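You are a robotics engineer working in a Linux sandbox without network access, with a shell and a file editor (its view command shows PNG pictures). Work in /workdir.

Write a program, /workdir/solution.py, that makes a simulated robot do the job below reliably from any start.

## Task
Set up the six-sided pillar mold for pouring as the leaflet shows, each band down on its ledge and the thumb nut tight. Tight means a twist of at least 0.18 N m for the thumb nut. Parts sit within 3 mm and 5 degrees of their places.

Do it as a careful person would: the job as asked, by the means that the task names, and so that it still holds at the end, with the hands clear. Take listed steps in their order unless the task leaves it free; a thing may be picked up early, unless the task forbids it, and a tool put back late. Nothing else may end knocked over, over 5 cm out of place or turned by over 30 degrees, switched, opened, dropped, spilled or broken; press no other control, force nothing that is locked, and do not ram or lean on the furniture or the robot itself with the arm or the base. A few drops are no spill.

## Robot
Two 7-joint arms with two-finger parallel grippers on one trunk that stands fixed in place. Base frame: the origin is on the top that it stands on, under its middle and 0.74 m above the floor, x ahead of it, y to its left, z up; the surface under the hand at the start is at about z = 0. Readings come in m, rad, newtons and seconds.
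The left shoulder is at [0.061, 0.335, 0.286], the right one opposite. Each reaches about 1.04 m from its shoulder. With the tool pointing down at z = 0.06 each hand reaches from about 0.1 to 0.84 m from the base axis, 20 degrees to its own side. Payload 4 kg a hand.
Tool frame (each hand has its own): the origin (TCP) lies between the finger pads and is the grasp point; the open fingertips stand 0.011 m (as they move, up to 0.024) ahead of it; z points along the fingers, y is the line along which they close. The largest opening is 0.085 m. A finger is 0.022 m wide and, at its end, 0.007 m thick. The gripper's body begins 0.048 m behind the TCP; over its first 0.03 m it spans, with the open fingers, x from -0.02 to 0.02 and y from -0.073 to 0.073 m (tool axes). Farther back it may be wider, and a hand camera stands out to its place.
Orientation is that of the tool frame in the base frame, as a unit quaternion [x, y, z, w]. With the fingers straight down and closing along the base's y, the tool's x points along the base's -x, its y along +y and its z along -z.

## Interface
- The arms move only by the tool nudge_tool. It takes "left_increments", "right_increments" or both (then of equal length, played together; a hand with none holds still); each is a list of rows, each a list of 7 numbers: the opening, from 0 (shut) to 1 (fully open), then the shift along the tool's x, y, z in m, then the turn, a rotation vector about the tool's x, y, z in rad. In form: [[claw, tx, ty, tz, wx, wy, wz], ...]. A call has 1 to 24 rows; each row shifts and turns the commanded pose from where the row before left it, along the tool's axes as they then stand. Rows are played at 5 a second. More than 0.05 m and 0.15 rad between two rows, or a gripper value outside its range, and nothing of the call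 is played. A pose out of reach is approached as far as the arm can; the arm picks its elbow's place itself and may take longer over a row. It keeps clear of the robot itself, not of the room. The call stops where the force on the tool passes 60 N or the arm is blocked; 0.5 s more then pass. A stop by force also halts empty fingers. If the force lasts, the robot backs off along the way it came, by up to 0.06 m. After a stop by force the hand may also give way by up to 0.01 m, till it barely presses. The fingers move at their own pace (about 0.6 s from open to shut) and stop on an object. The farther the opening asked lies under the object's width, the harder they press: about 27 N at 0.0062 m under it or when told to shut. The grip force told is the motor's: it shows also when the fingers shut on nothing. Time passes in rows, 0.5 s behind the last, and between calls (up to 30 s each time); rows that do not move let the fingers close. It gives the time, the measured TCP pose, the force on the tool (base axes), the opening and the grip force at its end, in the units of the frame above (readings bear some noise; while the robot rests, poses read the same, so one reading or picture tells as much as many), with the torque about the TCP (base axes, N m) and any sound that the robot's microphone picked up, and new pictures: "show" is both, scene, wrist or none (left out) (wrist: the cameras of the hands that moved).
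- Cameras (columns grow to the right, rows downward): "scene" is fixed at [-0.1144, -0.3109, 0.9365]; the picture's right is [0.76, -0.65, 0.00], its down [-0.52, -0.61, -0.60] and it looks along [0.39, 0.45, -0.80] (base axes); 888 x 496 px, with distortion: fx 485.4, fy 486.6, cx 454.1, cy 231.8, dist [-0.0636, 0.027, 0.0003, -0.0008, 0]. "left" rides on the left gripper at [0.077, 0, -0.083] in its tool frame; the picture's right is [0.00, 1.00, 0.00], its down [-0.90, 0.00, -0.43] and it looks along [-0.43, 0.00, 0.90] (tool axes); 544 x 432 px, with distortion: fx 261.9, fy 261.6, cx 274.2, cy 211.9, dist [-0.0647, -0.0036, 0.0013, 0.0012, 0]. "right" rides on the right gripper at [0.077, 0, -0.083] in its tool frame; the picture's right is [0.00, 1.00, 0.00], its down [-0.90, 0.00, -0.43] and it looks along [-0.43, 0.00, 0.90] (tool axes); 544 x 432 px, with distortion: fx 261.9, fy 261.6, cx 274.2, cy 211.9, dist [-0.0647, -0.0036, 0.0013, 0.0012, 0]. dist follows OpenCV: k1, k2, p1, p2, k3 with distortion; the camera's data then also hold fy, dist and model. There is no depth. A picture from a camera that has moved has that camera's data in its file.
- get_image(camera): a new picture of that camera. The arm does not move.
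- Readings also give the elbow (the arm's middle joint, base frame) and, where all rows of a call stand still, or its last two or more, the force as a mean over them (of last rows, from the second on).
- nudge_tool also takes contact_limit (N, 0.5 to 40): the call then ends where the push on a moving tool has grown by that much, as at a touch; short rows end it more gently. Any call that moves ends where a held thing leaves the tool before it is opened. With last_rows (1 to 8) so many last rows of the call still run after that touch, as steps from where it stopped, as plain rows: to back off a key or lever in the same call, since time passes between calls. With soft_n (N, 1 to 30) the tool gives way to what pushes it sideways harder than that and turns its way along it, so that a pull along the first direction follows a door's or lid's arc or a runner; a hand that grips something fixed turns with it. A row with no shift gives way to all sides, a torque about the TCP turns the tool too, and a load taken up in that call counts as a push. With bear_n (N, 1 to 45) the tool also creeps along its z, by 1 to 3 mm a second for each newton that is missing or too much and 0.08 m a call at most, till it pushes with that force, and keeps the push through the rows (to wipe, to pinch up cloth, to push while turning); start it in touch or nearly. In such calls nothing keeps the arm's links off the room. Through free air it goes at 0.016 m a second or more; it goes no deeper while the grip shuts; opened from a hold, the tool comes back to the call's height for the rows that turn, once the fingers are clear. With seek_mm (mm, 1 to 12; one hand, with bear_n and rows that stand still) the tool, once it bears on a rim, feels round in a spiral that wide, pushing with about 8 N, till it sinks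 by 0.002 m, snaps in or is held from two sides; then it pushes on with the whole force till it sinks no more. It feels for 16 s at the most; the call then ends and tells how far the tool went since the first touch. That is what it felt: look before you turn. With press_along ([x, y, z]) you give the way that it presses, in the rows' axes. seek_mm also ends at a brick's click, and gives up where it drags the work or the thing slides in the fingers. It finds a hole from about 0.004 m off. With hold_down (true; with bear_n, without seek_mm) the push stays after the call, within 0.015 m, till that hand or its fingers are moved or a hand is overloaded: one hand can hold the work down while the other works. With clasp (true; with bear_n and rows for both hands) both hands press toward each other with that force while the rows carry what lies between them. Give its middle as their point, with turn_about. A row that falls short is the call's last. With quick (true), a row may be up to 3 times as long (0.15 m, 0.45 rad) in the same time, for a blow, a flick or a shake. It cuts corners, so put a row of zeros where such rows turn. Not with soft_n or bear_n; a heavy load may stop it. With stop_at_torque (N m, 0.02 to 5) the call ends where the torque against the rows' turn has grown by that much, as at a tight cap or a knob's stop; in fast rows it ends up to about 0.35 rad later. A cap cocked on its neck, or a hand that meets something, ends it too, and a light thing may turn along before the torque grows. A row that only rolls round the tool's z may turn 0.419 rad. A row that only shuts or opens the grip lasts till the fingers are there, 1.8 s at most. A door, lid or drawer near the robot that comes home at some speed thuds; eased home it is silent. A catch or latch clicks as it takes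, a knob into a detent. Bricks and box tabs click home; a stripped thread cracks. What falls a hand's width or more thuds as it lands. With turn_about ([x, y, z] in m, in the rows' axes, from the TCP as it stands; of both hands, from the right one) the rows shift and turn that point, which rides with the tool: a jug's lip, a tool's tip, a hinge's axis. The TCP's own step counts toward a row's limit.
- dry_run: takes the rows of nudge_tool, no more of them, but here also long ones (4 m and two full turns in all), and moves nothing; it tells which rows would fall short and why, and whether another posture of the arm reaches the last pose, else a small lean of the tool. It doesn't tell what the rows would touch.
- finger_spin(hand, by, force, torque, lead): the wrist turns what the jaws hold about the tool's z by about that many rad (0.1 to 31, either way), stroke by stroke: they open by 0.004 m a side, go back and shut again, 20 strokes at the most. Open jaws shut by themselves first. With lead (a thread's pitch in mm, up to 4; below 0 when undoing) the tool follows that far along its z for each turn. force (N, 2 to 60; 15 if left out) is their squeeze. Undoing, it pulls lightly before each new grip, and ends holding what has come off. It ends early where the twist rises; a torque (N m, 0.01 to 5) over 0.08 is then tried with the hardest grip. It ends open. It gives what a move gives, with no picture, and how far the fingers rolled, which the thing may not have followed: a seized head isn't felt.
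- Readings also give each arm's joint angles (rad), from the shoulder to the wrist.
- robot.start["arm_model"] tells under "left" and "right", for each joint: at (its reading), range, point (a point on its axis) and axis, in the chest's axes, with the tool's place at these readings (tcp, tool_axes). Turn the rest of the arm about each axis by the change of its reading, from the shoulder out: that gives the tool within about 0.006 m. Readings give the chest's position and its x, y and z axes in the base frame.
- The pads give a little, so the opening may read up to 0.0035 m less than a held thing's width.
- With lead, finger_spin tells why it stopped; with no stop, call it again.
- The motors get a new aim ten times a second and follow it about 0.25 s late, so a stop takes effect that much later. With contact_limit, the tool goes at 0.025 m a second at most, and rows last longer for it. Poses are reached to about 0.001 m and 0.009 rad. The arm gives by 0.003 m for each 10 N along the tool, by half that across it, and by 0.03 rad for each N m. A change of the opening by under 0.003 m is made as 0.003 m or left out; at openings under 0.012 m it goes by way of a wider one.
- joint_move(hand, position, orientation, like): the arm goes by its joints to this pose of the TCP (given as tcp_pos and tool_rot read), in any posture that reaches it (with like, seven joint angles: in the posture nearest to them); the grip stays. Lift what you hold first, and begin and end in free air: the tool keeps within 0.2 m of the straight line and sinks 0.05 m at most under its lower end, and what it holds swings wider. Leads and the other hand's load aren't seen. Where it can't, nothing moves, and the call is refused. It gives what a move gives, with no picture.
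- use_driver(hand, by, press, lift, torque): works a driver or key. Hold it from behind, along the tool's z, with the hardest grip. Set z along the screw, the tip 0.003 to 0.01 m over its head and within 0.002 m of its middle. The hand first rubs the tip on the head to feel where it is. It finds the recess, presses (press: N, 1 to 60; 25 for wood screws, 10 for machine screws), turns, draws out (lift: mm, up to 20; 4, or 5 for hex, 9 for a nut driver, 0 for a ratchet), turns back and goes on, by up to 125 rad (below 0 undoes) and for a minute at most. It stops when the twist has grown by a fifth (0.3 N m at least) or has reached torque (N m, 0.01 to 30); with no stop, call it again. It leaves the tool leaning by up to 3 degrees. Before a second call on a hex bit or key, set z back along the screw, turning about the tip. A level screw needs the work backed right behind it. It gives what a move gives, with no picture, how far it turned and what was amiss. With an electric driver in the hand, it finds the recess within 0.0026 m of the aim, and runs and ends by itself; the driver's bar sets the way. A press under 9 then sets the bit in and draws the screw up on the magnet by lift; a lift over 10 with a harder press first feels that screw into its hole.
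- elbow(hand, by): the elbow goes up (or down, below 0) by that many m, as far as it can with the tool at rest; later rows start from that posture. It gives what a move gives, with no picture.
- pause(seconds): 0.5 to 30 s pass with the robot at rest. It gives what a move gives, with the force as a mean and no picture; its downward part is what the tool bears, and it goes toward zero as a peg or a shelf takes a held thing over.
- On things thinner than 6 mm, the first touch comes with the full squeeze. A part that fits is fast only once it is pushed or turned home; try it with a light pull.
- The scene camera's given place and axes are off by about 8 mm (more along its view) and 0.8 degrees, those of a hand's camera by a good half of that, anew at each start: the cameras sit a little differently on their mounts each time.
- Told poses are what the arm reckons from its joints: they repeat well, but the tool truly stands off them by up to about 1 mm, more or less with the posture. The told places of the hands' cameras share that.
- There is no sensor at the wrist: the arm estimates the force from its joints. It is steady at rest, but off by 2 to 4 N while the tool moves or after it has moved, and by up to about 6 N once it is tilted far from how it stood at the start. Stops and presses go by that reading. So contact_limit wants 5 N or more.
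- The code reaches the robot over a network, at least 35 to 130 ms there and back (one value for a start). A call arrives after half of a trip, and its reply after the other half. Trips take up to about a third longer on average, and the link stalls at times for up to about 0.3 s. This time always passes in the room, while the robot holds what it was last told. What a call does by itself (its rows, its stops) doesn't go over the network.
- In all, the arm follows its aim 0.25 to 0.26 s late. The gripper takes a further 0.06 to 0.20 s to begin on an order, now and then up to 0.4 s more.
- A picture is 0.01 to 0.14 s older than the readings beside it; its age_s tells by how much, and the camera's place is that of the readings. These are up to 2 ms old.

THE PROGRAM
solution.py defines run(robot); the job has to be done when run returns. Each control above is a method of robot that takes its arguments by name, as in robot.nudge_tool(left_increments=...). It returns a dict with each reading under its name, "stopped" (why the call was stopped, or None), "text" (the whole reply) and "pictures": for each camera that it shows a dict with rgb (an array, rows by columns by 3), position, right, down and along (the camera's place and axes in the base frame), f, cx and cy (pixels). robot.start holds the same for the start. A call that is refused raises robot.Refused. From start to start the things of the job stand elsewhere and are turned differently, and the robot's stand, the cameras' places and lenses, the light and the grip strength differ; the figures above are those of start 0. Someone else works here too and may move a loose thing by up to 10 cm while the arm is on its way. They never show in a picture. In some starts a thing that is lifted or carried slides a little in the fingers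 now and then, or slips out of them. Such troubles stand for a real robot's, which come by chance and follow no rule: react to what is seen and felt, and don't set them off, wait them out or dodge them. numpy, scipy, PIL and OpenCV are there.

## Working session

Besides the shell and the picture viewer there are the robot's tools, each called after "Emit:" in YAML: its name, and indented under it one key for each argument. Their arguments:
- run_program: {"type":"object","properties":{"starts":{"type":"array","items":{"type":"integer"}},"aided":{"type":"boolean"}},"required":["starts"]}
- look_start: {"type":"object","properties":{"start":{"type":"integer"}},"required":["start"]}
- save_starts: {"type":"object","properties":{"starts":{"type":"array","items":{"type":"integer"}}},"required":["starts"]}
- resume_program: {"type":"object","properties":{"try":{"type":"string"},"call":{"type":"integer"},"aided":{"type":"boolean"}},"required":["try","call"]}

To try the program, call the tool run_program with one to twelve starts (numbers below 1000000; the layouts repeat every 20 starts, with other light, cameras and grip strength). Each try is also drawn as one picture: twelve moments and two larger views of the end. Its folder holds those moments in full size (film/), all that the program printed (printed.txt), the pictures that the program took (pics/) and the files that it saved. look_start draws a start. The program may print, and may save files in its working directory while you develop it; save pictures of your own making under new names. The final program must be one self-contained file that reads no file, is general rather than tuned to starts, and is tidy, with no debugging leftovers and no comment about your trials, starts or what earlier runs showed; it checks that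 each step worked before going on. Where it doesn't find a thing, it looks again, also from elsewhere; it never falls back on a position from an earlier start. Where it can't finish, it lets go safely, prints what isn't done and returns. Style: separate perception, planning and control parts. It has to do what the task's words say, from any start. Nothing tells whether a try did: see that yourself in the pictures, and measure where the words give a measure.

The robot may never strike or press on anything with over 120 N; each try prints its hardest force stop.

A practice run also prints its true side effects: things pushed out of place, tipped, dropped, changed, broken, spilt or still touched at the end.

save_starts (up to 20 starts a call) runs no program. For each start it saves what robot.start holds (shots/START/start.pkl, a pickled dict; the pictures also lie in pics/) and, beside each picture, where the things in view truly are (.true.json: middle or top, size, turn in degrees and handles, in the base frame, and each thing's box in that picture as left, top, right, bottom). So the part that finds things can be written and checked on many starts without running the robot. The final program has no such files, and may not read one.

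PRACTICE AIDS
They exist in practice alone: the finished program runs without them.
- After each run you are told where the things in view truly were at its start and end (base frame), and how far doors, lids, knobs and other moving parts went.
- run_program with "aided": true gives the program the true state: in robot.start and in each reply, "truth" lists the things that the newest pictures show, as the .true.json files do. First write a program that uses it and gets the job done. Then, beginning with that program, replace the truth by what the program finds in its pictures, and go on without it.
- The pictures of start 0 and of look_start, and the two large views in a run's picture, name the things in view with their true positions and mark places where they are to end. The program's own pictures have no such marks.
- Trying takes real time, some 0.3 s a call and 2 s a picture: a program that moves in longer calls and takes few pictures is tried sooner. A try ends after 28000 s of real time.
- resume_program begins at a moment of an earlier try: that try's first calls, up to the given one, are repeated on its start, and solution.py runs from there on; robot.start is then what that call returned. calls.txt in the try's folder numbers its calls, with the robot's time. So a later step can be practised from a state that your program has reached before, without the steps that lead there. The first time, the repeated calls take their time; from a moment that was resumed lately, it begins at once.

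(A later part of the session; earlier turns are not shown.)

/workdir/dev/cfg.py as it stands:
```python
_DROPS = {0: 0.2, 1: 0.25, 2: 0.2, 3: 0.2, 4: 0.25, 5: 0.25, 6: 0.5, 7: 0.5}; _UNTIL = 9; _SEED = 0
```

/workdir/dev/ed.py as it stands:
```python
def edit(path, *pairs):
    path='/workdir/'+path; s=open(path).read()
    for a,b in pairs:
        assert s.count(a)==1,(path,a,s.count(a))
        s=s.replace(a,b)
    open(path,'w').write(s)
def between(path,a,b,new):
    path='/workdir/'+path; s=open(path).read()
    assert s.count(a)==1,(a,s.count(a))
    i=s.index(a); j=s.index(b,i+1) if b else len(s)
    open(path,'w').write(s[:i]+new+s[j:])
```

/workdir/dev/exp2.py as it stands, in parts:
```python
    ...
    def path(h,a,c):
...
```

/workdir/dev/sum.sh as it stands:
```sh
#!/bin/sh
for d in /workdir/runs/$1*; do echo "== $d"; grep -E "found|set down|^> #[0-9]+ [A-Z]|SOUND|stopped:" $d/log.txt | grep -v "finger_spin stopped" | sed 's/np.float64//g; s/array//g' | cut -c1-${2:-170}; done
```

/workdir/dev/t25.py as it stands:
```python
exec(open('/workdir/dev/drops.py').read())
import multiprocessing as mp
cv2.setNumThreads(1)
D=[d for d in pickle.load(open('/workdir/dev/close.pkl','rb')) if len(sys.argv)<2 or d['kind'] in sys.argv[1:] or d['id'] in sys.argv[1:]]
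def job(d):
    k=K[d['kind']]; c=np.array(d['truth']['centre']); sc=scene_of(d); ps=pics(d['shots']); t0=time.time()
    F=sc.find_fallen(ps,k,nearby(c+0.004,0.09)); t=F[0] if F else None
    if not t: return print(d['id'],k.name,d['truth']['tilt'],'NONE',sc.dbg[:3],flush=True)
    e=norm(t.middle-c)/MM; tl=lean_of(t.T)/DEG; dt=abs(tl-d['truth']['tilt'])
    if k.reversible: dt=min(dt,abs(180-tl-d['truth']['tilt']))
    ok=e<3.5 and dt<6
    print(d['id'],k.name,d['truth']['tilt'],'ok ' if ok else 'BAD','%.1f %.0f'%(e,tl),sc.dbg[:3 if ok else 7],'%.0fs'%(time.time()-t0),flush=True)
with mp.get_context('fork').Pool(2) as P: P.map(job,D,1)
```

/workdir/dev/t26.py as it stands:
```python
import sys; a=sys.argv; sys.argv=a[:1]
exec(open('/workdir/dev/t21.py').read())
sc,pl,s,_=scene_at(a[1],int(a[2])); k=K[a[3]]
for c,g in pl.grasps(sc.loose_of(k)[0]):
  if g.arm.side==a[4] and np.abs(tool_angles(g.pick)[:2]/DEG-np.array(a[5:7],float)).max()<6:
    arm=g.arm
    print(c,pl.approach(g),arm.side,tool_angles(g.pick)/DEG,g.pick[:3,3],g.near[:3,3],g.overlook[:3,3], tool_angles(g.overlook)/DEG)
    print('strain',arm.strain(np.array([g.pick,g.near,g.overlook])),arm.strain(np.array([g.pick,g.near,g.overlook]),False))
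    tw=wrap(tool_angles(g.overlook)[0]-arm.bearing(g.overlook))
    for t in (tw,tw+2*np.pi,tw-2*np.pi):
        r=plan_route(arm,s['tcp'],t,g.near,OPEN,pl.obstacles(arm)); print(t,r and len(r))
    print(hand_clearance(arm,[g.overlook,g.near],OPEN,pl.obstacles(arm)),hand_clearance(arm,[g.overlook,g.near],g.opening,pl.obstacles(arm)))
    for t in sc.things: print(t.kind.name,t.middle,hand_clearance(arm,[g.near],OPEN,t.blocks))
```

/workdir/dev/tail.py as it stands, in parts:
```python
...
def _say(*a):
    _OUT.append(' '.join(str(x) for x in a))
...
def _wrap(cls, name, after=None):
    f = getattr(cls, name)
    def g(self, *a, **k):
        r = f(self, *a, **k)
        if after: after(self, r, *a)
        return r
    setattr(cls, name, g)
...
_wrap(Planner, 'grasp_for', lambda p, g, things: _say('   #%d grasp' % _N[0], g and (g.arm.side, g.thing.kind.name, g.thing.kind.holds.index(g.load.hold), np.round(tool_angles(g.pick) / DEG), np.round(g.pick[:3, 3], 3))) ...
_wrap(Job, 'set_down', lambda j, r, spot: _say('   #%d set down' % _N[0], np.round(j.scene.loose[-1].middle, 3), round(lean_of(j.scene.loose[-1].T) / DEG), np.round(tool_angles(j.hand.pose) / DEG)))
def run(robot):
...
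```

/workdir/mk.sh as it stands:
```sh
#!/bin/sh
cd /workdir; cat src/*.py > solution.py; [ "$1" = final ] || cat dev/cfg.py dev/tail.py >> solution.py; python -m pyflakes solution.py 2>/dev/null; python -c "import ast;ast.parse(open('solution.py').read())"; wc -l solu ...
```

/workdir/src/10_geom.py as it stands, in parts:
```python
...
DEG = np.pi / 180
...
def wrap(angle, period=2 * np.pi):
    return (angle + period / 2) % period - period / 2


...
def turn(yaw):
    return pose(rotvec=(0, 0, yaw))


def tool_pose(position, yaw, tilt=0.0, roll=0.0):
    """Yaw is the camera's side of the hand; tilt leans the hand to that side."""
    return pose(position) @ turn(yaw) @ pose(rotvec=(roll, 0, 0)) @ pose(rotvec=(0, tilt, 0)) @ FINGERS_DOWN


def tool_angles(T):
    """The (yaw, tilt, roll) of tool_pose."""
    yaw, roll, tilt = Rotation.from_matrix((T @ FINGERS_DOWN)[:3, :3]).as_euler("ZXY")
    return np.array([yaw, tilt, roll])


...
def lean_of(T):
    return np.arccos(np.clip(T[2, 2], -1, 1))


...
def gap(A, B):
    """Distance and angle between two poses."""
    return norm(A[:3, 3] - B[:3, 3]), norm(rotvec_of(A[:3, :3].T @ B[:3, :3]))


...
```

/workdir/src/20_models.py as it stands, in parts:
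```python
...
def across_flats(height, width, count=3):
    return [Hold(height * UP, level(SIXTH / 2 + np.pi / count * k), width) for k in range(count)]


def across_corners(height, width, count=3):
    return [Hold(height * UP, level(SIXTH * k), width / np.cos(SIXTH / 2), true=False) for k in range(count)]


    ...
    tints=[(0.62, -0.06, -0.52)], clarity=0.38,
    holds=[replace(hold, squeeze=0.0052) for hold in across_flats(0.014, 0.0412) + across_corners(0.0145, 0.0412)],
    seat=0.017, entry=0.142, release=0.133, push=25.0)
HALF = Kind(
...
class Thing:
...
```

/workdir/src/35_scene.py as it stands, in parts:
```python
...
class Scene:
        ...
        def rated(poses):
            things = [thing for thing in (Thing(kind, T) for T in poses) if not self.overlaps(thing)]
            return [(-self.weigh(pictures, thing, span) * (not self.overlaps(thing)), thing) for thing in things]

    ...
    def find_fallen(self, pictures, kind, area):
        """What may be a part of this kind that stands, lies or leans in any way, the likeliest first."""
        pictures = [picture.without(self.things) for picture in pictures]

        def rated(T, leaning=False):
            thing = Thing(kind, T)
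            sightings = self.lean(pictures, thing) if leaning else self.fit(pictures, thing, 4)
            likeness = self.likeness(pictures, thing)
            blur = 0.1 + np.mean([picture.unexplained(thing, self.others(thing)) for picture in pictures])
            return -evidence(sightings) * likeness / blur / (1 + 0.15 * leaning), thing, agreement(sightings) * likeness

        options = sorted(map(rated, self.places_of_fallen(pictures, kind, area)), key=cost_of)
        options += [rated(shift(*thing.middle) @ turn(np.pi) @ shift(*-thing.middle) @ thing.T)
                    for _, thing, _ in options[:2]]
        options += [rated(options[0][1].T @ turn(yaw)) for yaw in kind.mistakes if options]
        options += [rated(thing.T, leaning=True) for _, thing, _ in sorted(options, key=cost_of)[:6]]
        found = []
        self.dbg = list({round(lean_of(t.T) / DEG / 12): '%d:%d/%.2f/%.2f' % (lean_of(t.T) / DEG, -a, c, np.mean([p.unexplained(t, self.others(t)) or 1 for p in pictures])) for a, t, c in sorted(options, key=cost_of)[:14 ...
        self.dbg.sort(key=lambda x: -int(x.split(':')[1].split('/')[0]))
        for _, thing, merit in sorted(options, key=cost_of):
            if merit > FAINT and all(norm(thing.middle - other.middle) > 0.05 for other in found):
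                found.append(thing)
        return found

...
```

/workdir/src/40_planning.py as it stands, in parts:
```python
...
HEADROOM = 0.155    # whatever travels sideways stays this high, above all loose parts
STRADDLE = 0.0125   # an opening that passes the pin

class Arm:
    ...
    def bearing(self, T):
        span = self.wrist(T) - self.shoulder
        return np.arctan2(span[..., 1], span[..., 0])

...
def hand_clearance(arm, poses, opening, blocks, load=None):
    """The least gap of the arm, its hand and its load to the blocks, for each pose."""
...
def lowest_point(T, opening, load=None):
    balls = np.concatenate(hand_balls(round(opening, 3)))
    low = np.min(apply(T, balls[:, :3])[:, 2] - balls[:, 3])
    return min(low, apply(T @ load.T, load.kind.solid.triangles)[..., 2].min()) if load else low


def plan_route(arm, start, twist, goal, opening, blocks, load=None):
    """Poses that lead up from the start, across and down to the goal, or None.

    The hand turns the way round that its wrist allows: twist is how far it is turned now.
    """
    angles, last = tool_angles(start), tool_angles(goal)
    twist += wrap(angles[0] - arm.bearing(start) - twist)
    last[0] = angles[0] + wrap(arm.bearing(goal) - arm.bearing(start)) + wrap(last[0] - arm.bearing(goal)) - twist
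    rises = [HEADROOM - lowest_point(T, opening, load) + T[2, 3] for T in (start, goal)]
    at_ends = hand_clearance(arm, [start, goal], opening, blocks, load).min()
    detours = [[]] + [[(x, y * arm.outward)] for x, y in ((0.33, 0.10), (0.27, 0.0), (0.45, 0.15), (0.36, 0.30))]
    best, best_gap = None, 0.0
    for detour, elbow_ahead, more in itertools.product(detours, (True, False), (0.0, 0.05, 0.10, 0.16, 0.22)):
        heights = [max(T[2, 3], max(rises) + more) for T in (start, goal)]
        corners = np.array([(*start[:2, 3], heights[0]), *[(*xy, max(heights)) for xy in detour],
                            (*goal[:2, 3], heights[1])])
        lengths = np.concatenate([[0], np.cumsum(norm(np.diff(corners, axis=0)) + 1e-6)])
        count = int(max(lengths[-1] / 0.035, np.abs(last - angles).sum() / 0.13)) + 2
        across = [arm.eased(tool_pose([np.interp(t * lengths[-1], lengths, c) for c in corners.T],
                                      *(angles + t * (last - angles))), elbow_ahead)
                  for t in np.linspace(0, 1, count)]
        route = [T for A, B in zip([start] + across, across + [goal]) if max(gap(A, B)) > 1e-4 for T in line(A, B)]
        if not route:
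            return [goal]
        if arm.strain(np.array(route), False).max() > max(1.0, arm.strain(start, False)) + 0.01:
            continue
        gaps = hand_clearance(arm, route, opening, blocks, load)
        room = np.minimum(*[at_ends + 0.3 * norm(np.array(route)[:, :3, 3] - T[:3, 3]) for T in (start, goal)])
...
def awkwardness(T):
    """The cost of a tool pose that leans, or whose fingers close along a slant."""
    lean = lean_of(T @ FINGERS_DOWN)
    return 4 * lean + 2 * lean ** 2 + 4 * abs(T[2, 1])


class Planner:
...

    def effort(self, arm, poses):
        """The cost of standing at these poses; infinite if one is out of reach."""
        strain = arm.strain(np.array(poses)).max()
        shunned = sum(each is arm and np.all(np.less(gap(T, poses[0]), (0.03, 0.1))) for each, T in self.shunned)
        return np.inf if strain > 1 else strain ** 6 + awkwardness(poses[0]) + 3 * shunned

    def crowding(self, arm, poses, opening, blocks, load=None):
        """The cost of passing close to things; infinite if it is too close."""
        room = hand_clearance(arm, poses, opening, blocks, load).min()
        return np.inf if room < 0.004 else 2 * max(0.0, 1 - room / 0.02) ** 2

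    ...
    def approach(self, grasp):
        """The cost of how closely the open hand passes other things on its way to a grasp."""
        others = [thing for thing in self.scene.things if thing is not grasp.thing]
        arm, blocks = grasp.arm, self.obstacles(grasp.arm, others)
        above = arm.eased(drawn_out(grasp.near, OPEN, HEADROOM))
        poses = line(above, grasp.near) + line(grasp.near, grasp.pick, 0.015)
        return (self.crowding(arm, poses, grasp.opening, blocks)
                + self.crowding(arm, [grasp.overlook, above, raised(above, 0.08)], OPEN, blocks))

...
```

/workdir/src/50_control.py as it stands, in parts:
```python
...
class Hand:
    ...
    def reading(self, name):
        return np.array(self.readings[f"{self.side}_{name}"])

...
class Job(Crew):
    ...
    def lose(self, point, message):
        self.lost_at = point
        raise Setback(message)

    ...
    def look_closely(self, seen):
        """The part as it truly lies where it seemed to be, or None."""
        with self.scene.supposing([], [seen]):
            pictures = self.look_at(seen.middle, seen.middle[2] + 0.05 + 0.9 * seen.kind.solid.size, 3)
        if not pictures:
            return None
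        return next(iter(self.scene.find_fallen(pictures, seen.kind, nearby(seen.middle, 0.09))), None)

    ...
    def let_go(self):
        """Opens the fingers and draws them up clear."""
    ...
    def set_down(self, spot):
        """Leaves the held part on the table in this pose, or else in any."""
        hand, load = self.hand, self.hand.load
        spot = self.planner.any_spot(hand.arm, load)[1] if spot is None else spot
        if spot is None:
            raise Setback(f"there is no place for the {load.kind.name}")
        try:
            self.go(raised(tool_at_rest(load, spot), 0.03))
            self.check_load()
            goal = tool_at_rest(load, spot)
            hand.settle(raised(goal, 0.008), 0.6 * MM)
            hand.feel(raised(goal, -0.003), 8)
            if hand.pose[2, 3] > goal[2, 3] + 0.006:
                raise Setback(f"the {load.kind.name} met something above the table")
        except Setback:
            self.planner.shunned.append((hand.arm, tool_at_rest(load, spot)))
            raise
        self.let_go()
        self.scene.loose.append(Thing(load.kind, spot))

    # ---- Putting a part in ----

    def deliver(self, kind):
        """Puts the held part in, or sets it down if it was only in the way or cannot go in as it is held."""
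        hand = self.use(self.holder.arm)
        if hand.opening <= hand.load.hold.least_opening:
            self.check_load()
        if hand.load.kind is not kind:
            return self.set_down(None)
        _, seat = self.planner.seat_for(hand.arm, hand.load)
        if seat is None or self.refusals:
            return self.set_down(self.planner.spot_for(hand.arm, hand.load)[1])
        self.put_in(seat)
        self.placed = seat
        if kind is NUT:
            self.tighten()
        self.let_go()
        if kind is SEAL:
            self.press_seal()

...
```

View /workdir/dev/o.png

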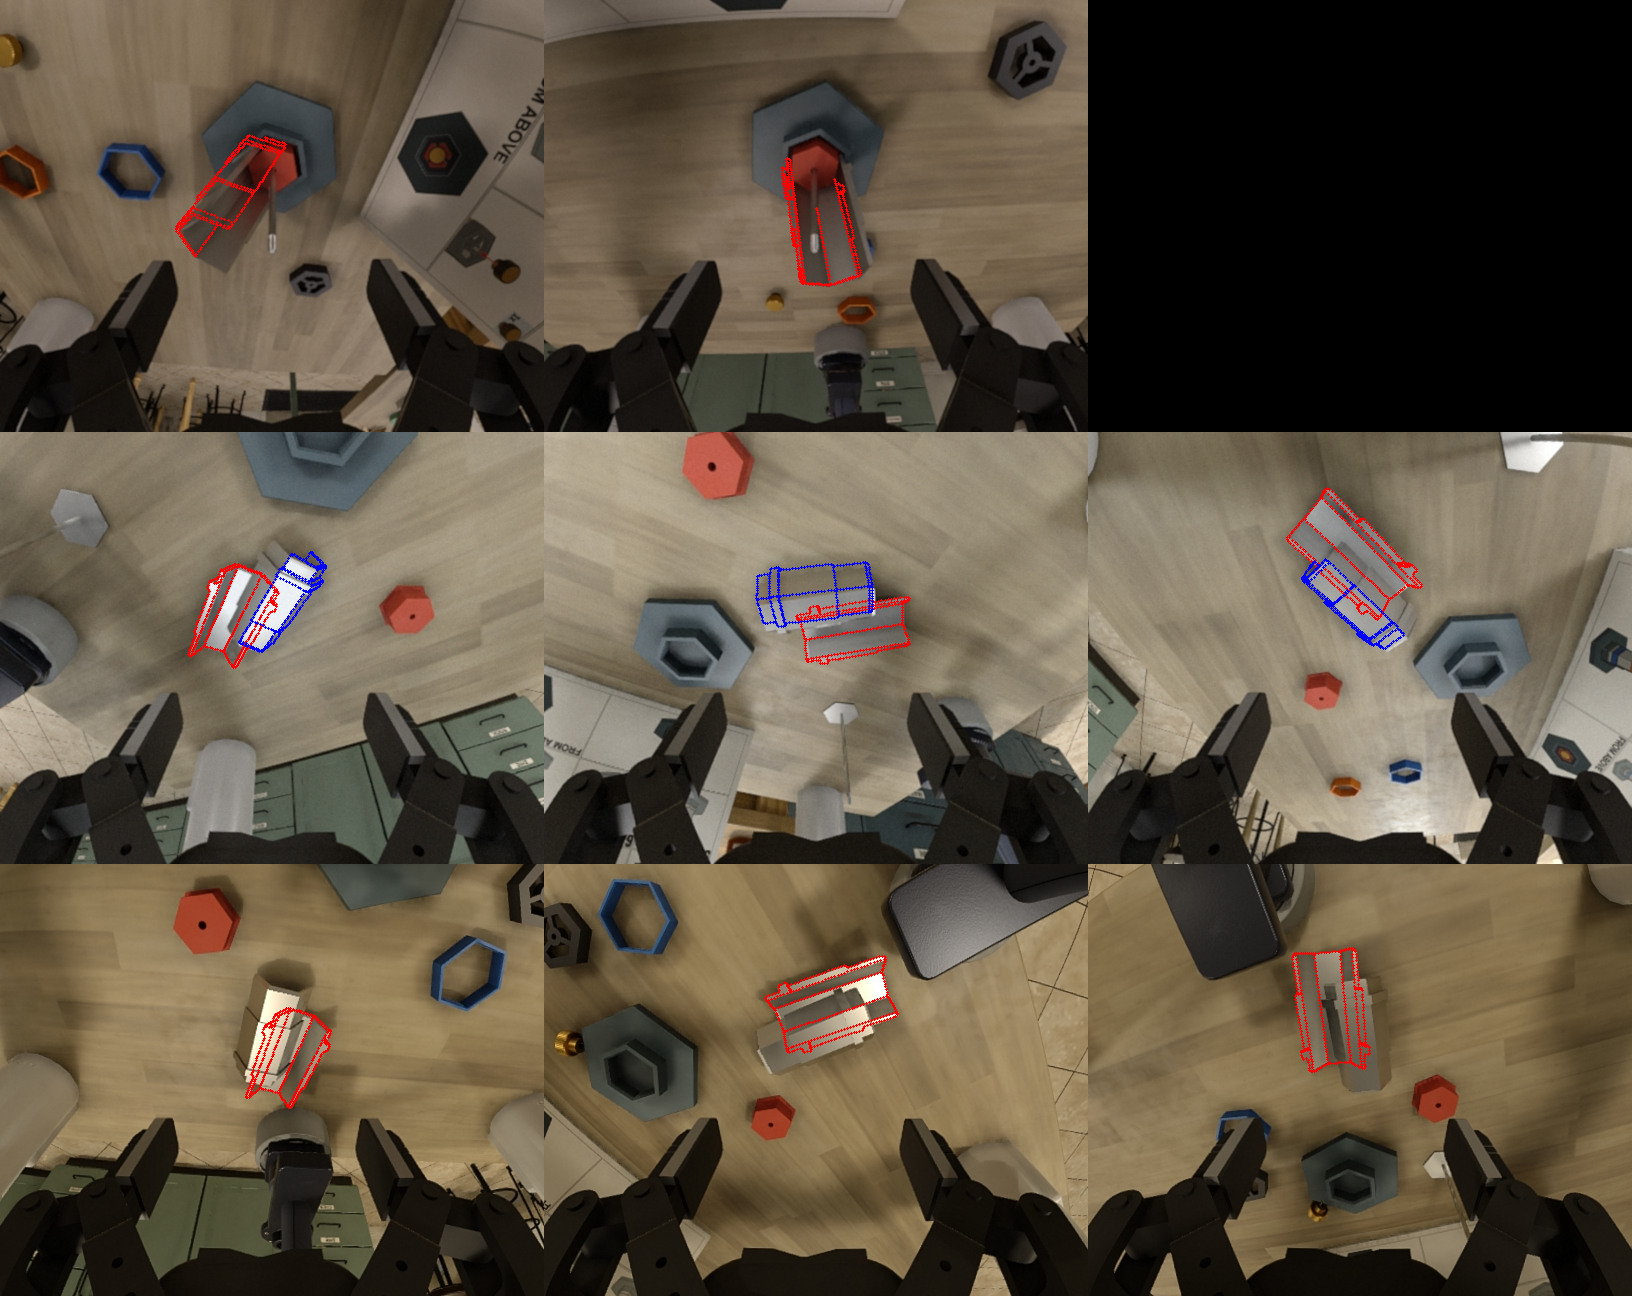

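```bash
cd /workdir; export OMP_NUM_THREADS=1; cat > /tmp/e1.py <<'E'
import sys; sys.path.insert(0,'/workdir/dev')
from ed import *
edit('src/35_scene.py',
("""        options += [rated(options[0][1].T @ turn(yaw)) for yaw in kind.mistakes if options]
        options += [rated(thing.T, leaning=True) for _, thing, _ in sorted(options, key=cost_of)[:6]]
""","""        options += [rated(thing.T, leaning=True) for _, thing, _ in sorted(options, key=cost_of)[:6]]
        options += [rated(thing.T @ turn(yaw), leaning) for _, thing, _ in sorted(options, key=cost_of)[:1]
                    for yaw in kind.mistakes for leaning in (False, True)]
"""))
between('src/40_planning.py','    angles, last = tool_angles(start)','        lengths = np.concatenate','''    ends = np.array([tool_angles(start), tool_angles(goal)])
    twist += wrap(ends[0, 0] - arm.bearing(start) - twist)
    ends[1, 0] = ends[0, 0] + wrap(arm.bearing(goal) - arm.bearing(start)) + wrap(ends[1, 0] - arm.bearing(goal)) - twist
    at_ends = hand_clearance(arm, [start, goal], opening, blocks, load).min()
    detours = [[]] + [[(x, y * arm.outward)] for x, y in ((0.33, 0.10), (0.27, 0.0), (0.45, 0.15), (0.36, 0.30))]
    best, best_gap = None, 0.0
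    for lean, detour, elbow_ahead, more in itertools.product((1.0, 0.4), detours, (True, False), MORE_HEIGHTS):
        first, last = ends * (1, lean, lean)
        least = HEADROOM - min(lowest_point(tool_pose((0, 0, 0), *angles), opening, load) for angles in (first, last))
        heights = [max(T[2, 3], least + more) for T in (start, goal)]
        corners = np.array([(*start[:2, 3], heights[0]), *[(*xy, max(heights)) for xy in detour],
                            (*goal[:2, 3], heights[1])])
''')
edit('src/40_planning.py',
("np.abs(last - angles).sum()","np.abs(last - first).sum()"),
("*(angles + t * (last - angles))), elbow_ahead)","*(first + t * (last - first))), elbow_ahead)"),
("STRADDLE = 0.0125 ","MORE_HEIGHTS = (0.0, 0.05, 0.10, 0.16, 0.22)\nSTRADDLE = 0.0125 "),
("""        shunned = sum(each is arm and np.all(np.less(gap(T, poses[0]), (0.03, 0.1))) for each, T in self.shunned)
        return np.inf if strain > 1 else strain ** 6 + awkwardness(poses[0]) + 3 * shunned
""","""        return np.inf if strain > 1 else strain ** 6 + awkwardness(poses[0]) + self.misgiving(arm, poses)
"""),
("""    def effort(self, arm, poses):""","""    def misgiving(self, arm, poses):
        \"\"\"The cost of going again where it did not work out.\"\"\"
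        return 3 * sum(any(np.all(np.less(gap(failed, T), (0.03, 0.1))) for T in poses)
                       for each, failed in self.shunned if each is arm)

    def effort(self, arm, poses):"""),
("""        return (self.crowding(arm, poses, grasp.opening, blocks)
""","""        return (self.crowding(arm, poses, grasp.opening, blocks) + self.misgiving(arm, [grasp.overlook])
"""))
edit('src/20_models.py',
("""    holds=[replace(hold, squeeze=0.0052) for hold in across_flats(0.014, 0.0412) + across_corners(0.0145, 0.0412)],
""","""    holds=[replace(hold, squeeze=hold.width - 0.036)
           for hold in across_flats(0.014, 0.0412) + across_corners(0.0145, 0.0412)],
"""))
edit('src/50_control.py',
('''        """Leaves the held part on the table in this pose, or else in any."""''','''        """Leaves the held part on the table in this pose, or else in any. Returns it as it should lie."""'''),
("""        self.let_go()
        self.scene.loose.append(Thing(load.kind, spot))
""","""        self.let_go()
        return Thing(load.kind, spot)

    def put_aside(self, spot):
        \"\"\"Sets the held part down, and looks how it has come to rest.\"\"\"
        meant = self.set_down(spot)
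        thing = self.look_closely(meant)
        if not thing:
            self.lose(meant.middle, f"the {meant.kind.name} is not where it was set down")
        self.scene.loose.append(thing)
"""),
("            return self.set_down(None)\n","            return self.put_aside(None)\n"),
("return self.set_down(self.planner.spot_for","return self.put_aside(self.planner.spot_for"))
edit('dev/tail.py',
("""np.round(j.scene.loose[-1].middle, 3), round(lean_of(j.scene.loose[-1].T) / DEG), np.round(tool_angles(j.hand.pose) / DEG)))""","""np.round(r.middle, 3), round(lean_of(r.T) / DEG), np.round(tool_angles(j.hand.pose) / DEG)))
_wrap(Hand, 'grip', lambda h, r, o: _say('   #%d grip %.4f -> %.4f F %s' % (_N[0], o, h.opening, h.reading('finger_force'))))"""))
E
python /tmp/e1.py; python dev/t26.py 036_start224 942 "thumb nut" right 54 36 | grep -v "^[a-z].* \[0"; python dev/t25.py 202.0 204.0 205.0 206.0; echo '_DROPS = {}; _UNTIL = 9; _SEED = 0' > dev/cfg.py; ./mk.sh; cat dev/load.py | head -30
```

```text
4.973159515502337 0.14541363265070967 right [56.211 36.     7.5  ] [ 0.51  -0.111  0.03 ] [ 0.515 -0.113  0.069] [ 0.51  -0.111  0.179] [56.211 25.     0.   ]
0.4192534112597497 7
6.7024387184393355 54
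-5.863931895919837 55
[0.107 0.047] [0.115 0.03 ]
5.476970735223003 0.19349871021043 right [56.211 36.     7.5  ] [ 0.51  -0.111  0.03 ] [ 0.515 -0.113  0.07 ] [ 0.51  -0.111  0.179] [56.211 25.     0.   ]
0.4192534112597497 7
6.7024387184393355 54
-5.863931895919837 55
[0.107 0.048] [0.119 0.026]
6.607985912675911 0.53227565375568 right [ 56.211  36.    -22.5  ] [ 0.502 -0.105  0.033] [ 0.487 -0.095  0.075] [ 0.502 -0.105  0.179] [56.211 25.     0.   ]
0.4041642260894647 10
6.687349533269051 57
-5.879021081090121 58
[0.1   0.037] [0.107 0.037]
7.106489625835213 0.4534409709380093 right [ 56.211  36.    -22.5  ] [ 0.502 -0.105  0.033] [ 0.488 -0.095  0.075] [ 0.502 -0.105  0.179] [56.211 25.     0.   ]
0.4041642260894647 10
6.687349533269051 57
-5.879021081090121 58
[0.1   0.037] [0.111 0.033]
202.0 mold half 21 ok  0.9 21 ['21:134/0.43/0.89', '168:27/0.26/0.96', '10:12/0.20/0.91'] 7s
204.0 mold half 93 ok  0.4 93 ['92:1075/0.62/0.22', '88:601/0.51/0.28'] 8s
205.0 mold half 93 ok  0.8 93 ['92:1139/0.59/0.20', '87:665/0.49/0.24'] 9s
206.0 mold half 93 ok  0.3 93 ['92:694/0.54/0.28', '89:303/0.40/0.34'] 8s
2280 solution.py
import glob,pickle,sys,time
for _f in sorted(glob.glob('/workdir/src/*.py')): exec(compile(open(_f).read(),_f,'exec'))
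np.set_printoptions(precision=3,suppress=True,linewidth=200)
def sheet(ims,n,path):
    ims=list(ims)
    while len(ims)%n: ims.append(ims[0]*0)
    cv2.imwrite(path,np.vstack([np.hstack(ims[i:i+n]) for i in range(0,len(ims),n)]))
NAMES={'mold foot':FOOT,'wick pin':PIN,'mold seal':SEAL,'mold half':HALF,'wide band':WIDE_BAND,'narrow band':NARROW_BAND,'centering cap':CAP,'thumb nut':NUT,'leaflet':LEAFLET}
def true_things(truths):
    out={}
    for t in truths:
        if t['name'] in NAMES:
            k=NAMES[t['name']]; T=shift(*t['centre'][:2])@turn(t['yaw']*DEG)
            if k is HALF: T=T@shift(0,-0.0142)
            out[(t['name'],round(t['centre'][0],2),round(t['centre'][1],2))]=Thing(k,T)
    return list(out.values())
def survey(n):
    S=pickle.load(open(glob.glob(f'/workdir/runs/01[67]_start{n}/shots.pkl')[0],'rb')); M={'left':Mount(),'right':Mount()}
    P=[Picture(s,s['tcp'],M[s['hand']],s['opening']) for s in S]
    for p,s in zip(P,S): p.tag=s['tag']; p.side=s['hand']
    return P,M,true_things([t for s in S for t in s['truth']])
def draw(p,things,scale=2,gam=0.7,others=()):
    im=cv2.resize((255*(p.rgb[:,:,::-1]/255.)**gam).astype(np.uint8),None,fx=scale,fy=scale,interpolation=cv2.INTER_CUBIC); U=[]
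    for t in things:
        s=Sighting(p,t,list(things)+list(others))
        if len(s.points)==0: continue
        u=s.pixels(s.frame())[0]; U.append(u)
        for q in u: cv2.circle(im,tuple(int(v) for v in ((q+0.5)*scale-0.5)*16),10,(0,255,0) if not t.held else (255,0,255),-1,cv2.LINE_AA,4)
    return im,(np.concatenate(U)*scale if U else None)
def crop(im,u,size=400):
```

Emit:
run_program:
  starts: [224,209,300,301,302,303,304,305,306,307,308,309]
  aided: false

```text
start 224: the simulator could not run this start; take another

start 209: the program ran to its end; ended at 930 s after 414 calls; force stops 0; side effects: none; picture: runs/037_start209/film.png
truly, at the start (base frame, m): mold foot middle [0.361, -0.003, 0.015], turned 15.0 degrees; wick pin middle [0.212, 0.071, 0.064], turned 43.0 degrees; mold seal middle [0.226, -0.041, 0.012], turned 86.0 degrees; mold half middle [0.187, 0.169, 0.055], turned -139.0 degrees; mold half middle [0.456, 0.238, 0.055], turned 7.0 degrees; wide band middle [0.257, -0.374, 0.008], turned -112.0 degrees; narrow band middle [0.238, -0.211, 0.008], turned -119.0 degrees; centering cap middle [0.398, -0.364, 0.008], turned 24.0 degrees; thumb nut middle [0.36, -0.226, 0.01], turned 44.0 degrees; leaflet middle [0.607, -0.077, 0.133], turned -96.0 degrees
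truly, at the end (base frame, m): mold foot middle [0.361, -0.003, 0.015], turned 15.0 degrees; mold half middle [0.365, -0.017, 0.075], turned -166.0 degrees; mold half middle [0.358, 0.01, 0.075], turned 14.0 degrees; wide band middle [0.362, -0.003, 0.05], turned -105.0 degrees; narrow band middle [0.361, -0.004, 0.104], turned 14.0 degrees; centering cap middle [0.362, -0.004, 0.127], turned 134.0 degrees; thumb nut middle [0.361, -0.003, 0.145], turned 17.0 degrees
#291 Setback: the centering cap does not show between the fingers.
#341 Setback: the left hand was stopped: stopped in row 5 (left hand): the held thing left the tool; the commanded pose is now the measured one.
#342 Setback: the thumb nut is not in the hand.
#406 Twist on the nut: 0.23 N m. 0.17625000000000002 [0.114 0.074 0.214 0.214 0.144 0.154 0.414]
#414 The mold is set up.

start 300: the simulator could not run this start; take another

start 301: the program ran to its end; ended at 659 s after 241 calls; force stops 0; side effects: none; picture: runs/037_start301/film.png
truly, at the start (base frame, m): mold foot middle [0.243, 0.049, 0.015], turned -91.0 degrees; wick pin middle [0.383, -0.029, 0.064], turned -15.0 degrees; mold seal middle [0.053, 0.129, 0.012], turned -61.0 degrees; mold half middle [0.248, 0.209, 0.055], turned 72.0 degrees; mold half middle [0.37, 0.198, 0.055], turned -52.0 degrees; wide band middle [0.119, -0.216, 0.008], turned 29.0 degrees; narrow band middle [0.108, -0.052, 0.008], turned -166.0 degrees; centering cap middle [0.4, -0.131, 0.008], turned -27.0 degrees; thumb nut middle [0.331, -0.267, 0.01], turned 137.0 degrees; leaflet middle [0.564, 0.052, 0.133], turned -87.0 degrees; fall candle middle [0.885, -0.218, 0.084], turned -83.0 degrees; fall candle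 middle [0.877, -0.36, 0.084], turned -86.0 degrees; fall candle middle [0.885, -0.076, 0.084], turned -90.0 degrees
truly, at the end (base frame, m): mold foot middle [0.243, 0.049, 0.015], turned -91.0 degrees; wick pin middle [0.454, -0.001, 0.048], turned -32.0 degrees; mold seal middle [0.053, 0.129, 0.012], turned -61.0 degrees; mold half middle [0.248, 0.209, 0.055], turned 72.0 degrees; mold half middle [0.37, 0.198, 0.055], turned -52.0 degrees; wide band middle [0.119, -0.216, 0.008], turned 29.0 degrees; narrow band middle [0.108, -0.052, 0.008], turned -166.0 degrees; centering cap middle [0.4, -0.131, 0.008], turned -27.0 degrees; thumb nut middle [0.331, -0.267, 0.01], turned 137.0 degrees
#73 Setback: the right hand was stopped: stopped in row 5 (right hand): the held thing left the tool; the commanded pose is now the measured one.
#75 Setback: the wick pin is not in the hand.
#240 Giving up: the wick pin could not be built in.
#241 Not done: wick pin, seal, mold half, mold half, wide band, narrow band, centering cap, thumb nut

start 302: the simulator could not run this start; take another

start 303: the program ran to its end; ended at 1399 s after 668 calls; force stops 0; side effects: none; picture: runs/037_start303/film.png
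truly, at the start (base frame, m): mold foot middle [0.394, -0.104, 0.015], turned 76.0 degrees; wick pin middle [0.185, -0.013, 0.064], turned 44.0 degrees; mold seal middle [0.403, 0.112, 0.012], turned -1.0 degrees; mold half middle [0.395, 0.035, 0.055], turned 127.0 degrees; mold half middle [0.217, 0.1, 0.055], turned -159.0 degrees; wide band middle [0.27, -0.354, 0.008], turned -8.0 degrees; narrow band middle [0.299, -0.247, 0.008], turned 98.0 degrees; centering cap middle [0.179, -0.208, 0.008], turned 161.0 degrees; thumb nut middle [0.267, -0.172, 0.01], turned -167.0 degrees; leaflet middle [0.605, -0.046, 0.133], turned -88.0 degrees
truly, at the end (base frame, m): mold foot middle [0.394, -0.104, 0.015], turned 76.0 degrees; wick pin middle [0.394, -0.104, 0.078], turned 14.0 degrees; mold seal middle [0.394, -0.104, 0.029], turned -46.0 degrees; mold half middle [0.404, -0.094, 0.075], turned -45.0 degrees; mold half middle [0.398, 0.035, 0.02], turned -62.0 degrees; wide band middle [0.394, -0.103, 0.05], turned -106.0 degrees; narrow band middle [0.394, -0.104, 0.104], turned -165.0 degrees; centering cap middle [0.394, -0.104, 0.127], turned 135.0 degrees; thumb nut middle [0.394, -0.104, 0.145], turned -179.0 degrees
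#113 The seal stopped 5.1 mm high.
#121 The seal stopped 5.1 mm high.
#262 Setback: the wide band is not seated.
#294 Setback: the left hand has no free way.
#303 Setback: the wide band met something above the table.
#305 Setback: the left hand was stopped: stopped in row 7 (left hand): the arm was blocked (hand on something outside); the commanded pose is now the measu
#313 Setback: the wide band met something above the table.
#323 Setback: the wide band met something above the table.
#337 Setback: the wide band met something above the table.
#342 Setback: the wide band met something above the table.
#350 Setback: the wide band met something above the table.
#464 The wide band stopped 38.0 mm high.
#473 The wide band stopped 37.4 mm high.
#482 The wide band stopped 8.9 mm high.
#491 The wide band stopped 38.6 mm high.
#500 The wide band stopped 37.8 mm high.
#509 The wide band stopped 37.7 mm high.
#518 The wide band stopped 38.2 mm high.
#527 The wide band stopped 37.2 mm high.
#537 The wide band stopped 16.5 mm high.
#660 Twist on the nut: 0.30 N m. -0.08375 [0.244 0.254 0.254 0.384 0.384]
#668 The mold is set up.

start 304: the program ran to its end; ended at 1109 s after 486 calls; force stops 0; side effects: none; picture: runs/037_start304/film.png
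truly, at the start (base frame, m): mold foot middle [0.373, 0.02, 0.015], turned 83.0 degrees; wick pin middle [0.155, 0.057, 0.064], turned 76.0 degrees; mold seal middle [0.39, -0.172, 0.012], turned -148.0 degrees; mold half middle [0.163, -0.162, 0.055], turned -125.0 degrees; mold half middle [0.252, -0.077, 0.055], turned 69.0 degrees; wide band middle [0.637, -0.081, 0.008], turned 115.0 degrees; narrow band middle [0.679, -0.205, 0.008], turned -32.0 degrees; centering cap middle [0.629, 0.085, 0.008], turned -73.0 degrees; thumb nut middle [0.723, 0.079, 0.01], turned -23.0 degrees; leaflet middle [0.469, 0.246, 0.133], turned -1.0 degrees
truly, at the end (base frame, m): mold foot middle [0.373, 0.02, 0.015], turned 83.0 degrees; wick pin middle [0.373, 0.02, 0.078], turned 140.0 degrees; mold half middle [0.388, 0.018, 0.075], turned -98.0 degrees; mold half middle [0.359, 0.022, 0.075], turned 82.0 degrees; wide band middle [0.373, 0.02, 0.05], turned -157.0 degrees; narrow band middle [0.374, 0.02, 0.104], turned 22.0 degrees; centering cap middle [0.373, 0.02, 0.127], turned -158.0 degrees; thumb nut middle [0.373, 0.02, 0.145], turned 6.0 degrees; fall candle middle [0.292, 0.585, 0.084], turned 9.0 degrees; fall candle middle [0.434, 0.587, 0.084], turned -6.0 degrees; fall candle middle [0.15, 0.588, 0.084], turned -8.0 degrees; fall candle middle [0.576, 0.585, 0.084], turned 0.0 degrees; display riser middle [0.505, 0.79, 0.088], turned 0.0 degrees; leaflet middle [0.469, 0.246, 0.133], turned -1.0 degrees
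#257 Setback: the narrow band does not show between the fingers.
#345 Setback: the left hand was stopped: stopped in row 11 (left hand): the held thing left the tool; the commanded pose is now the measured one.
#346 Setback: the thumb nut is not in the hand.
#478 Twist on the nut: 0.35 N m. 0.049999999999999996 [0.34 0.21 0.31 0.55]
#486 The mold is set up.

start 305: the simulator could not run this start; take another

start 306: the simulator could not run this start; take another

start 307: the simulator could not run this start; take another

start 308: the simulator could not run this start; take another

start 309: the simulator could not run this start; take another
```

```bash
cd /workdir; ls -d runs/037*; for d in runs/037*; do echo $d; ls $d | tr '\n' ' '; echo; done; free -g; sed -n '1,/#310/p' runs/037_start303/log.txt | cut -c1-190 | sed 's/np.float64//g; s/array//g' | sed -n '1,140p'
```

```text
runs/037_start209
runs/037_start224
runs/037_start300
runs/037_start301
runs/037_start302
runs/037_start303
runs/037_start304
runs/037_start305
runs/037_start306
runs/037_start307
runs/037_start308
runs/037_start309
runs/037_start209
calls.txt film film.png log.txt pics printed.txt shots.pkl solution.py 
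runs/037_start224
pics printed.txt solution.py 
runs/037_start300
pics printed.txt solution.py 
runs/037_start301
calls.txt film film.png log.txt pics printed.txt shots.pkl solution.py 
runs/037_start302
pics printed.txt solution.py 
runs/037_start303
calls.txt film film.png log.txt pics printed.txt shots.pkl solution.py 
runs/037_start304
calls.txt film film.png log.txt pics printed.txt shots.pkl solution.py 
runs/037_start305
pics printed.txt solution.py 
runs/037_start306
pics printed.txt solution.py 
runs/037_start307
pics printed.txt solution.py 
runs/037_start308
pics printed.txt solution.py 
runs/037_start309
pics printed.txt solution.py 
               total        used        free      shared  buff/cache   available
Mem:               3           0           3           0           0           3
Swap:              0           0           0
   #53 grasp ('right', 'wick pin', 2, ([44.,  0., -0.]), ([ 0.184, -0.012,  0.107]))
   #56 track wick pin True [184.7 -12.6] 44.0 agr 0.66
   #56 track centering cap False [ 177.8 -208.1] 40.7 agr 0.35
   #56 track mold half False [406.1  44.5] 127.6 agr 0.00
   #58 track wick pin True [184.6 -12.4] 44.0 agr 0.67
   #58 track wick pin True [184.7 -12.5] 44.1 agr 0.71
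   #63 feel left [-0.1 -0.3 -0.5] F [0.  0.1 2.2]
   #67 grip 0.0000 -> 0.0048 F 24.4
   #69 load wick pin True agr 0.72 open 0.0048 drift [0. 0. 0.] [0. 0. 0.]
   #71 load wick pin True agr 0.68 open 0.0048 drift [ 0.1 -0.1 -0.5] [ 0.2 -0.2  0.3]
   #71 track foot True [ 394.1 -103.3] 16.2 agr 0.67
   #73 feel left [-0.2  0.2  0.2] F [0.3 0.6 0.9]
   #74 load wick pin True agr 0.68 open 0.0048 drift [ 0.2 -0.1 -0.7] [ 0.4 -0.2  0.3]
   #74 track foot True [ 393.8 -103.7] 15.9 agr 0.67
   #79 feel left [ 0.2 -0.3  2.3] F [ 0.4 -0.8  5.1]
   #80 grip 0.0160 -> 0.0160 F 0.2
   #85 track foot True [ 393.7 -103.6] 16.0 agr 0.68
> #85 wick pin: [-0.8 -0.1 -0.3] mm, [ 0.1 -0.1 -0.5] degrees
   #85 grasp ('right', 'seal', 1, ([59.,  0., -0.]), ([0.403, 0.113, 0.029]))
   #87 track seal True [402.5 113.3] 59.0 agr 0.76
   #89 track seal True [402.3 112.3] 59.0 agr 0.78
   #89 track seal True [402.4 112.3] 59.1 agr 0.80
   #94 feel left [-0.9 -0.3 -0.2] F [0.  0.3 2.4]
   #99 grip 0.0360 -> 0.0390 F 10.1
   #101 load seal True agr 0.72 open 0.0390 drift [0. 0. 0.] [0. 0. 0.]
   #103 load seal True agr 0.72 open 0.0390 drift [0.  0.1 0.1] [0.1 0.5 0.4]
   #103 track foot True [ 393.8 -103.7] 16.1 agr 0.70
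   #108 feel left [ 0.3 -0.3 -0.1] F [0.9 0.7 0.5]
   #109 load seal True agr 0.70 open 0.0390 drift [-0.   0.1  0.1] [-0.   0.5  0.7]
   #109 track foot True [ 394.2 -103.9] 16.1 agr 0.71
   #113 feel left [0.9 0.5 7.1] F [-2.5 -0.3 14.3]
> #113 The seal stopped 5.1 mm high.
   #115 feel left [ 0.3 -0.1  0. ] F [ 0.1 -0.3 -0.8]
   #116 load seal True agr 0.70 open 0.0390 drift [-0.3  0.  -0.2] [ 0.1 -0.7  0.8]
   #116 track foot True [ 393.9 -103.4] 15.9 agr 0.75
   #121 feel left [1.2 0.9 7.1] F [-0.7  0.1  9.1]
> #121 The seal stopped 5.1 mm high.
   #123 feel left [ 0.6 -0.1  0.4] F [ 0.   0.2 -0.9]
   #124 load seal True agr 0.71 open 0.0390 drift [-0.5  0.  -0.3] [ 0.  -1.1  0.8]
   #124 track foot True [ 393.8 -103.8] 16.1 agr 0.70
   #129 feel left [1.3 0.3 3.4] F [ 1.  -0.4  6.6]
   #130 grip 0.0594 -> 0.0595 F 0.0
   #133 track foot True [ 393.7 -103.7] 16.0 agr 0.52
   #134 grip 0.0125 -> 0.0128 F 0.1
> #139 seal push: 44.1 mm left [-0.1  1.   2. ]
> #140 seal push: 5.2 mm left [-2.8 -1.3 17.8]
   #145 track foot True [ 395.3 -102.8] 16.2 agr 0.55
   #146 grip 0.0125 -> 0.0128 F 0.0
> #151 seal push: 8.8 mm left [-1.3  6.2 23.1]
> #152 seal bear: 0.3 mm left [ 3.9  3.7 14.4]
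   #158 track foot True [ 395.  -104.3] 16.1 agr 0.61
> #158 seal: [ 0.5 -0.1  1.3] mm, [ 0.7 -0.6 -0.6] degrees
   #158 grasp ('right', 'mold half', 0, ([21.,  0., -0.]), ([0.22 , 0.094, 0.118]))
   #162 track mold half True [211.7 114.1] -158.9 agr 0.71
   #164 track mold half True [211.6 113.9] -158.8 agr 0.73
   #164 track mold half True [211.7 114. ] -158.9 agr 0.75
   #169 feel left [-0.2 -0.2  0. ] F [0.7 1.2 1.7]
   #170 grip 0.0000 -> 0.0029 F 21.8
   #172 load mold half True agr 0.74 open 0.0029 drift [0. 0. 0.] [0. 0. 0.]
   #174 load mold half True agr 0.69 open 0.0029 drift [ 0.2  0.  -0.3] [-0.  -0.   0.1]
   #174 track foot True [ 394.  -104.2] 15.9 agr 0.69
   #179 feel left [ 0.4 -0.2 -0. ] F [ 0.5  0.9 -0.2]
   #180 load mold half True agr 0.64 open 0.0029 drift [ 0.2  0.1 -0.3] [-0.  0.  0.]
   #180 track foot True [ 394.  -103.5] 16.1 agr 0.68
   #185 feel left [-0.1  0.3  0.8] F [1.  1.1 1.3]
   #186 feel left [ 1.3 -0.3 -0.2] F [ 1.4  1.  -0.8]
   #187 feel left [-0.5 -0.2  4.7] F [-0.2 -1.8  8.8]
   #188 grip 0.0136 -> 0.0141 F 0.1
   #193 track foot True [ 394.  -103.7] 16.2 agr 0.59
> #193 mold half: [ 0.4 -0.1  1.9] mm, [-0.7  0.   0.4] degrees
   #193 grasp ('right', 'mold half', 0, ([128.,   0.,  -0.]), ([0.388, 0.031, 0.118]))
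   #196 track mold half True [406.   43.6] 127.1 agr 0.65
   #198 track mold half True [406.3  43.7] 127.2 agr 0.70
   #198 track mold half True [406.2  43.7] 127.2 agr 0.70
   #203 feel left [ 0.1  0.2 -0.2] F [ 0.9 -0.2  0.8]
   #205 grip 0.0000 -> 0.0029 F 22.1
   #207 load mold half True agr 0.70 open 0.0029 drift [0. 0. 0.] [0. 0. 0.]
   #210 load mold half True agr 0.59 open 0.0029 drift [ 0.4  0.2 -0.6] [-0.   0.1 -0.4]
   #210 track foot True [ 394. -104.] 15.9 agr 0.65
   #212 feel left [ 1.1  1.  -0.4] F [ 0.1 -0.5  0.3]
   #213 load mold half True agr 0.59 open 0.0029 drift [ 0.4  0.1 -1.2] [ 0.  -0.2 -0.3]
   #213 track foot True [ 393.7 -104.3] 16.3 agr 0.64
   #218 feel left [ 0.5 -0.3 -0.2] F [ 1.1 -0.3  1.5]
   #219 feel left [0.1 0.2 0.5] F [ 1.5  0.3 -0.1]
   #220 feel left [1.4 1.3 4.4] F [ 1.1  1.1 10.1]
   #221 grip 0.0136 -> 0.0141 F 0.1
   #226 track foot True [ 393.8 -103.4] 16.1 agr 0.57
> #226 mold half: [-0.   0.5 -0.1] mm, [ 0.1 -0.1 -0.5] degrees
   #226 grasp ('left', 'wide band', 2, ([-68.,  -8.,   0.]), ([ 0.268, -0.354,  0.024]))
   #230 track wide band True [ 270.8 -353.3] 52.1 agr 0.78
   #232 track wide band True [ 270.6 -352.6] 52.7 agr 0.80
   #232 track wide band True [ 270.5 -352.7] 52.5 agr 0.81
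   #237 feel left [ 0.7 -0.4 -0.1] F [1.8 0.6 0.4]
   #242 grip 0.0000 -> 0.0592 F 26.6
   #244 load wide band True agr 0.76 open 0.0592 drift [0. 0. 0.] [0. 0. 0.]
   #246 load wide band True agr 0.73 open 0.0592 drift [-0.  -0.   0.1] [-0.  -0.3 -0. ]
   #246 track foot True [ 395.2 -103.5] 16.0 agr 0.50
   #248 feel left [0.4 0.2 0.4] F [ 1.8  0.8 -1.9]
   #249 load wide band True agr 0.71 open 0.0592 drift [-0.1 -0.   0.1] [ 0.  -0.4  0. ]
   #249 track foot True [ 395.2 -103.7] 16.2 agr 0.49
   #255 feel left [ 0.2  1.1 -0.1] F [ 3.8 -0.3  0.2]
   #256 grip 0.0808 -> 0.0813 F 0.1
   #262 track foot True [ 395.1 -104.1] 16.0 agr 0.58
> #262 wide band: [0.  0.2 5.3] mm, [2.9 1.4 0.5] degrees
> #262 Setback: the wide band is not seated.
   #270 found wide band 4 ['0:33/0.29/1.00', '9:15/0.27/1.00'] [(([ 0.397, -0.106,  0.063]), 0)]
   #277 found wide band 3 ['4:38/0.32/1.00', '7:10/0.20/1.00', '22:3/0.16/0.99', '65:-5/0.05/1.00', '89:-7/0.10/1.00', '90:-17/0.05/1.00'] [(([ 0.395, -0.104,  0.055]), 5)]
   #277 grasp ('left', 'wide band', 2, ([-103.,  -46.,   -4.]), ([ 0.398, -0.096,  0.064]))
   #279 track wide band True [ 395.1 -103.8] -163.7 agr 0.53
   #282 track wide band True [ 395.9 -101.4] -164.9 agr 0.43
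   #282 track wide band True [394.1 -99.3] -163.2 agr 0.46
   #287 feel left [ 0.5 -0.2  0.5] F [2.4 0.1 1.9]
   #292 grip 0.0000 -> 0.0592 F 26.7
   #294 load wide band False agr 0.13 open 0.0592 drift [0. 0. 0.] [0. 0. 0.]
> #294 Setback: the left hand has no free way.
   #298 load wide band True agr 0.39 open 0.0592 drift [0.7 0.1 3.2] [-0.6 -3.5  0.4]
   #303 feel left [-0.2  0.7  9.5] F [ 2.  -0.1 -1.1]
> #303 Setback: the wide band met something above the table.
   #305 nudge_tool stopped: stopped in row 7 (left hand): the arm was blocked (hand on something outside); the commanded pose is now the measured one [ 1.7 -0.4  3.2]
> #305 Setback: the left hand was stopped: stopped in row 7 (left hand): the arm was blocked (hand on something outside); the commanded pose is now the measured one.
   #308 load wide band True agr 0.80 open 0.0592 drift [10.5  0.  -5.3] [-0.  -2.5  0.2]
   #313 feel left [ 0.1  0.3 12.5] F [2.3 1.5 3.3]
> #313 Setback: the wide band met something above the table.
   #318 load wide band True agr 0.66 open 0.0592 drift [10.5 -0.  -5.7] [ 0.2 -4.7  0.2]
   #323 feel left [-0.1 -0.3 11.5] F [4.1 1.3 1.5]
> #323 Setback: the wide band met something above the table.
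   #333 load wide band True agr 0.69 open 0.0592 drift [10.6 -0.  -5.8] [ 0.1 -5.4  0.3]
   #337 feel left [-0.5 -0.1 11.4] F [1.2 0.5 0.6]
> #337 Setback: the wide band met something above the table.
   #340 load wide band True agr 0.68 open 0.0592 drift [10.5 -0.  -5.8] [ 0.2 -5.2  0.1]
   #342 feel left [-0.  -0.1 11.5] F [-0.5  1.1  1. ]
> #342 Setback: the wide band met something above the table.
   #345 load wide band True agr 0.68 open 0.0592 drift [10.5  0.  -5.8] [-0.  -4.9 -0.1]
   #350 feel left [ 0.8 -0.2 13.9] F [1.  1.8 3. ]
> #350 Setback: the wide band met something above the table.
   #353 load wide band True agr 0.68 open 0.0592 drift [10.5  0.  -5.8] [ 0.  -4.8  0.2]
   #359 feel left [-0.3 -0.7  4. ] F [ 0.9  0.5 -0.1]
   #360 grip 0.0808 -> 0.0813 F 0.0
   #361 set down [0.32 0.06 0.03] 90 [-0. 42. 30.]
   #368 found wide band 3 ['89:883/0.57/0.17', '90:882/0.57/0.17', '30:-3/0.02/1.00', '0:-10/0.01/0.99'] [(([0.319, 0.06 , 0.03 ]), 90)]
```

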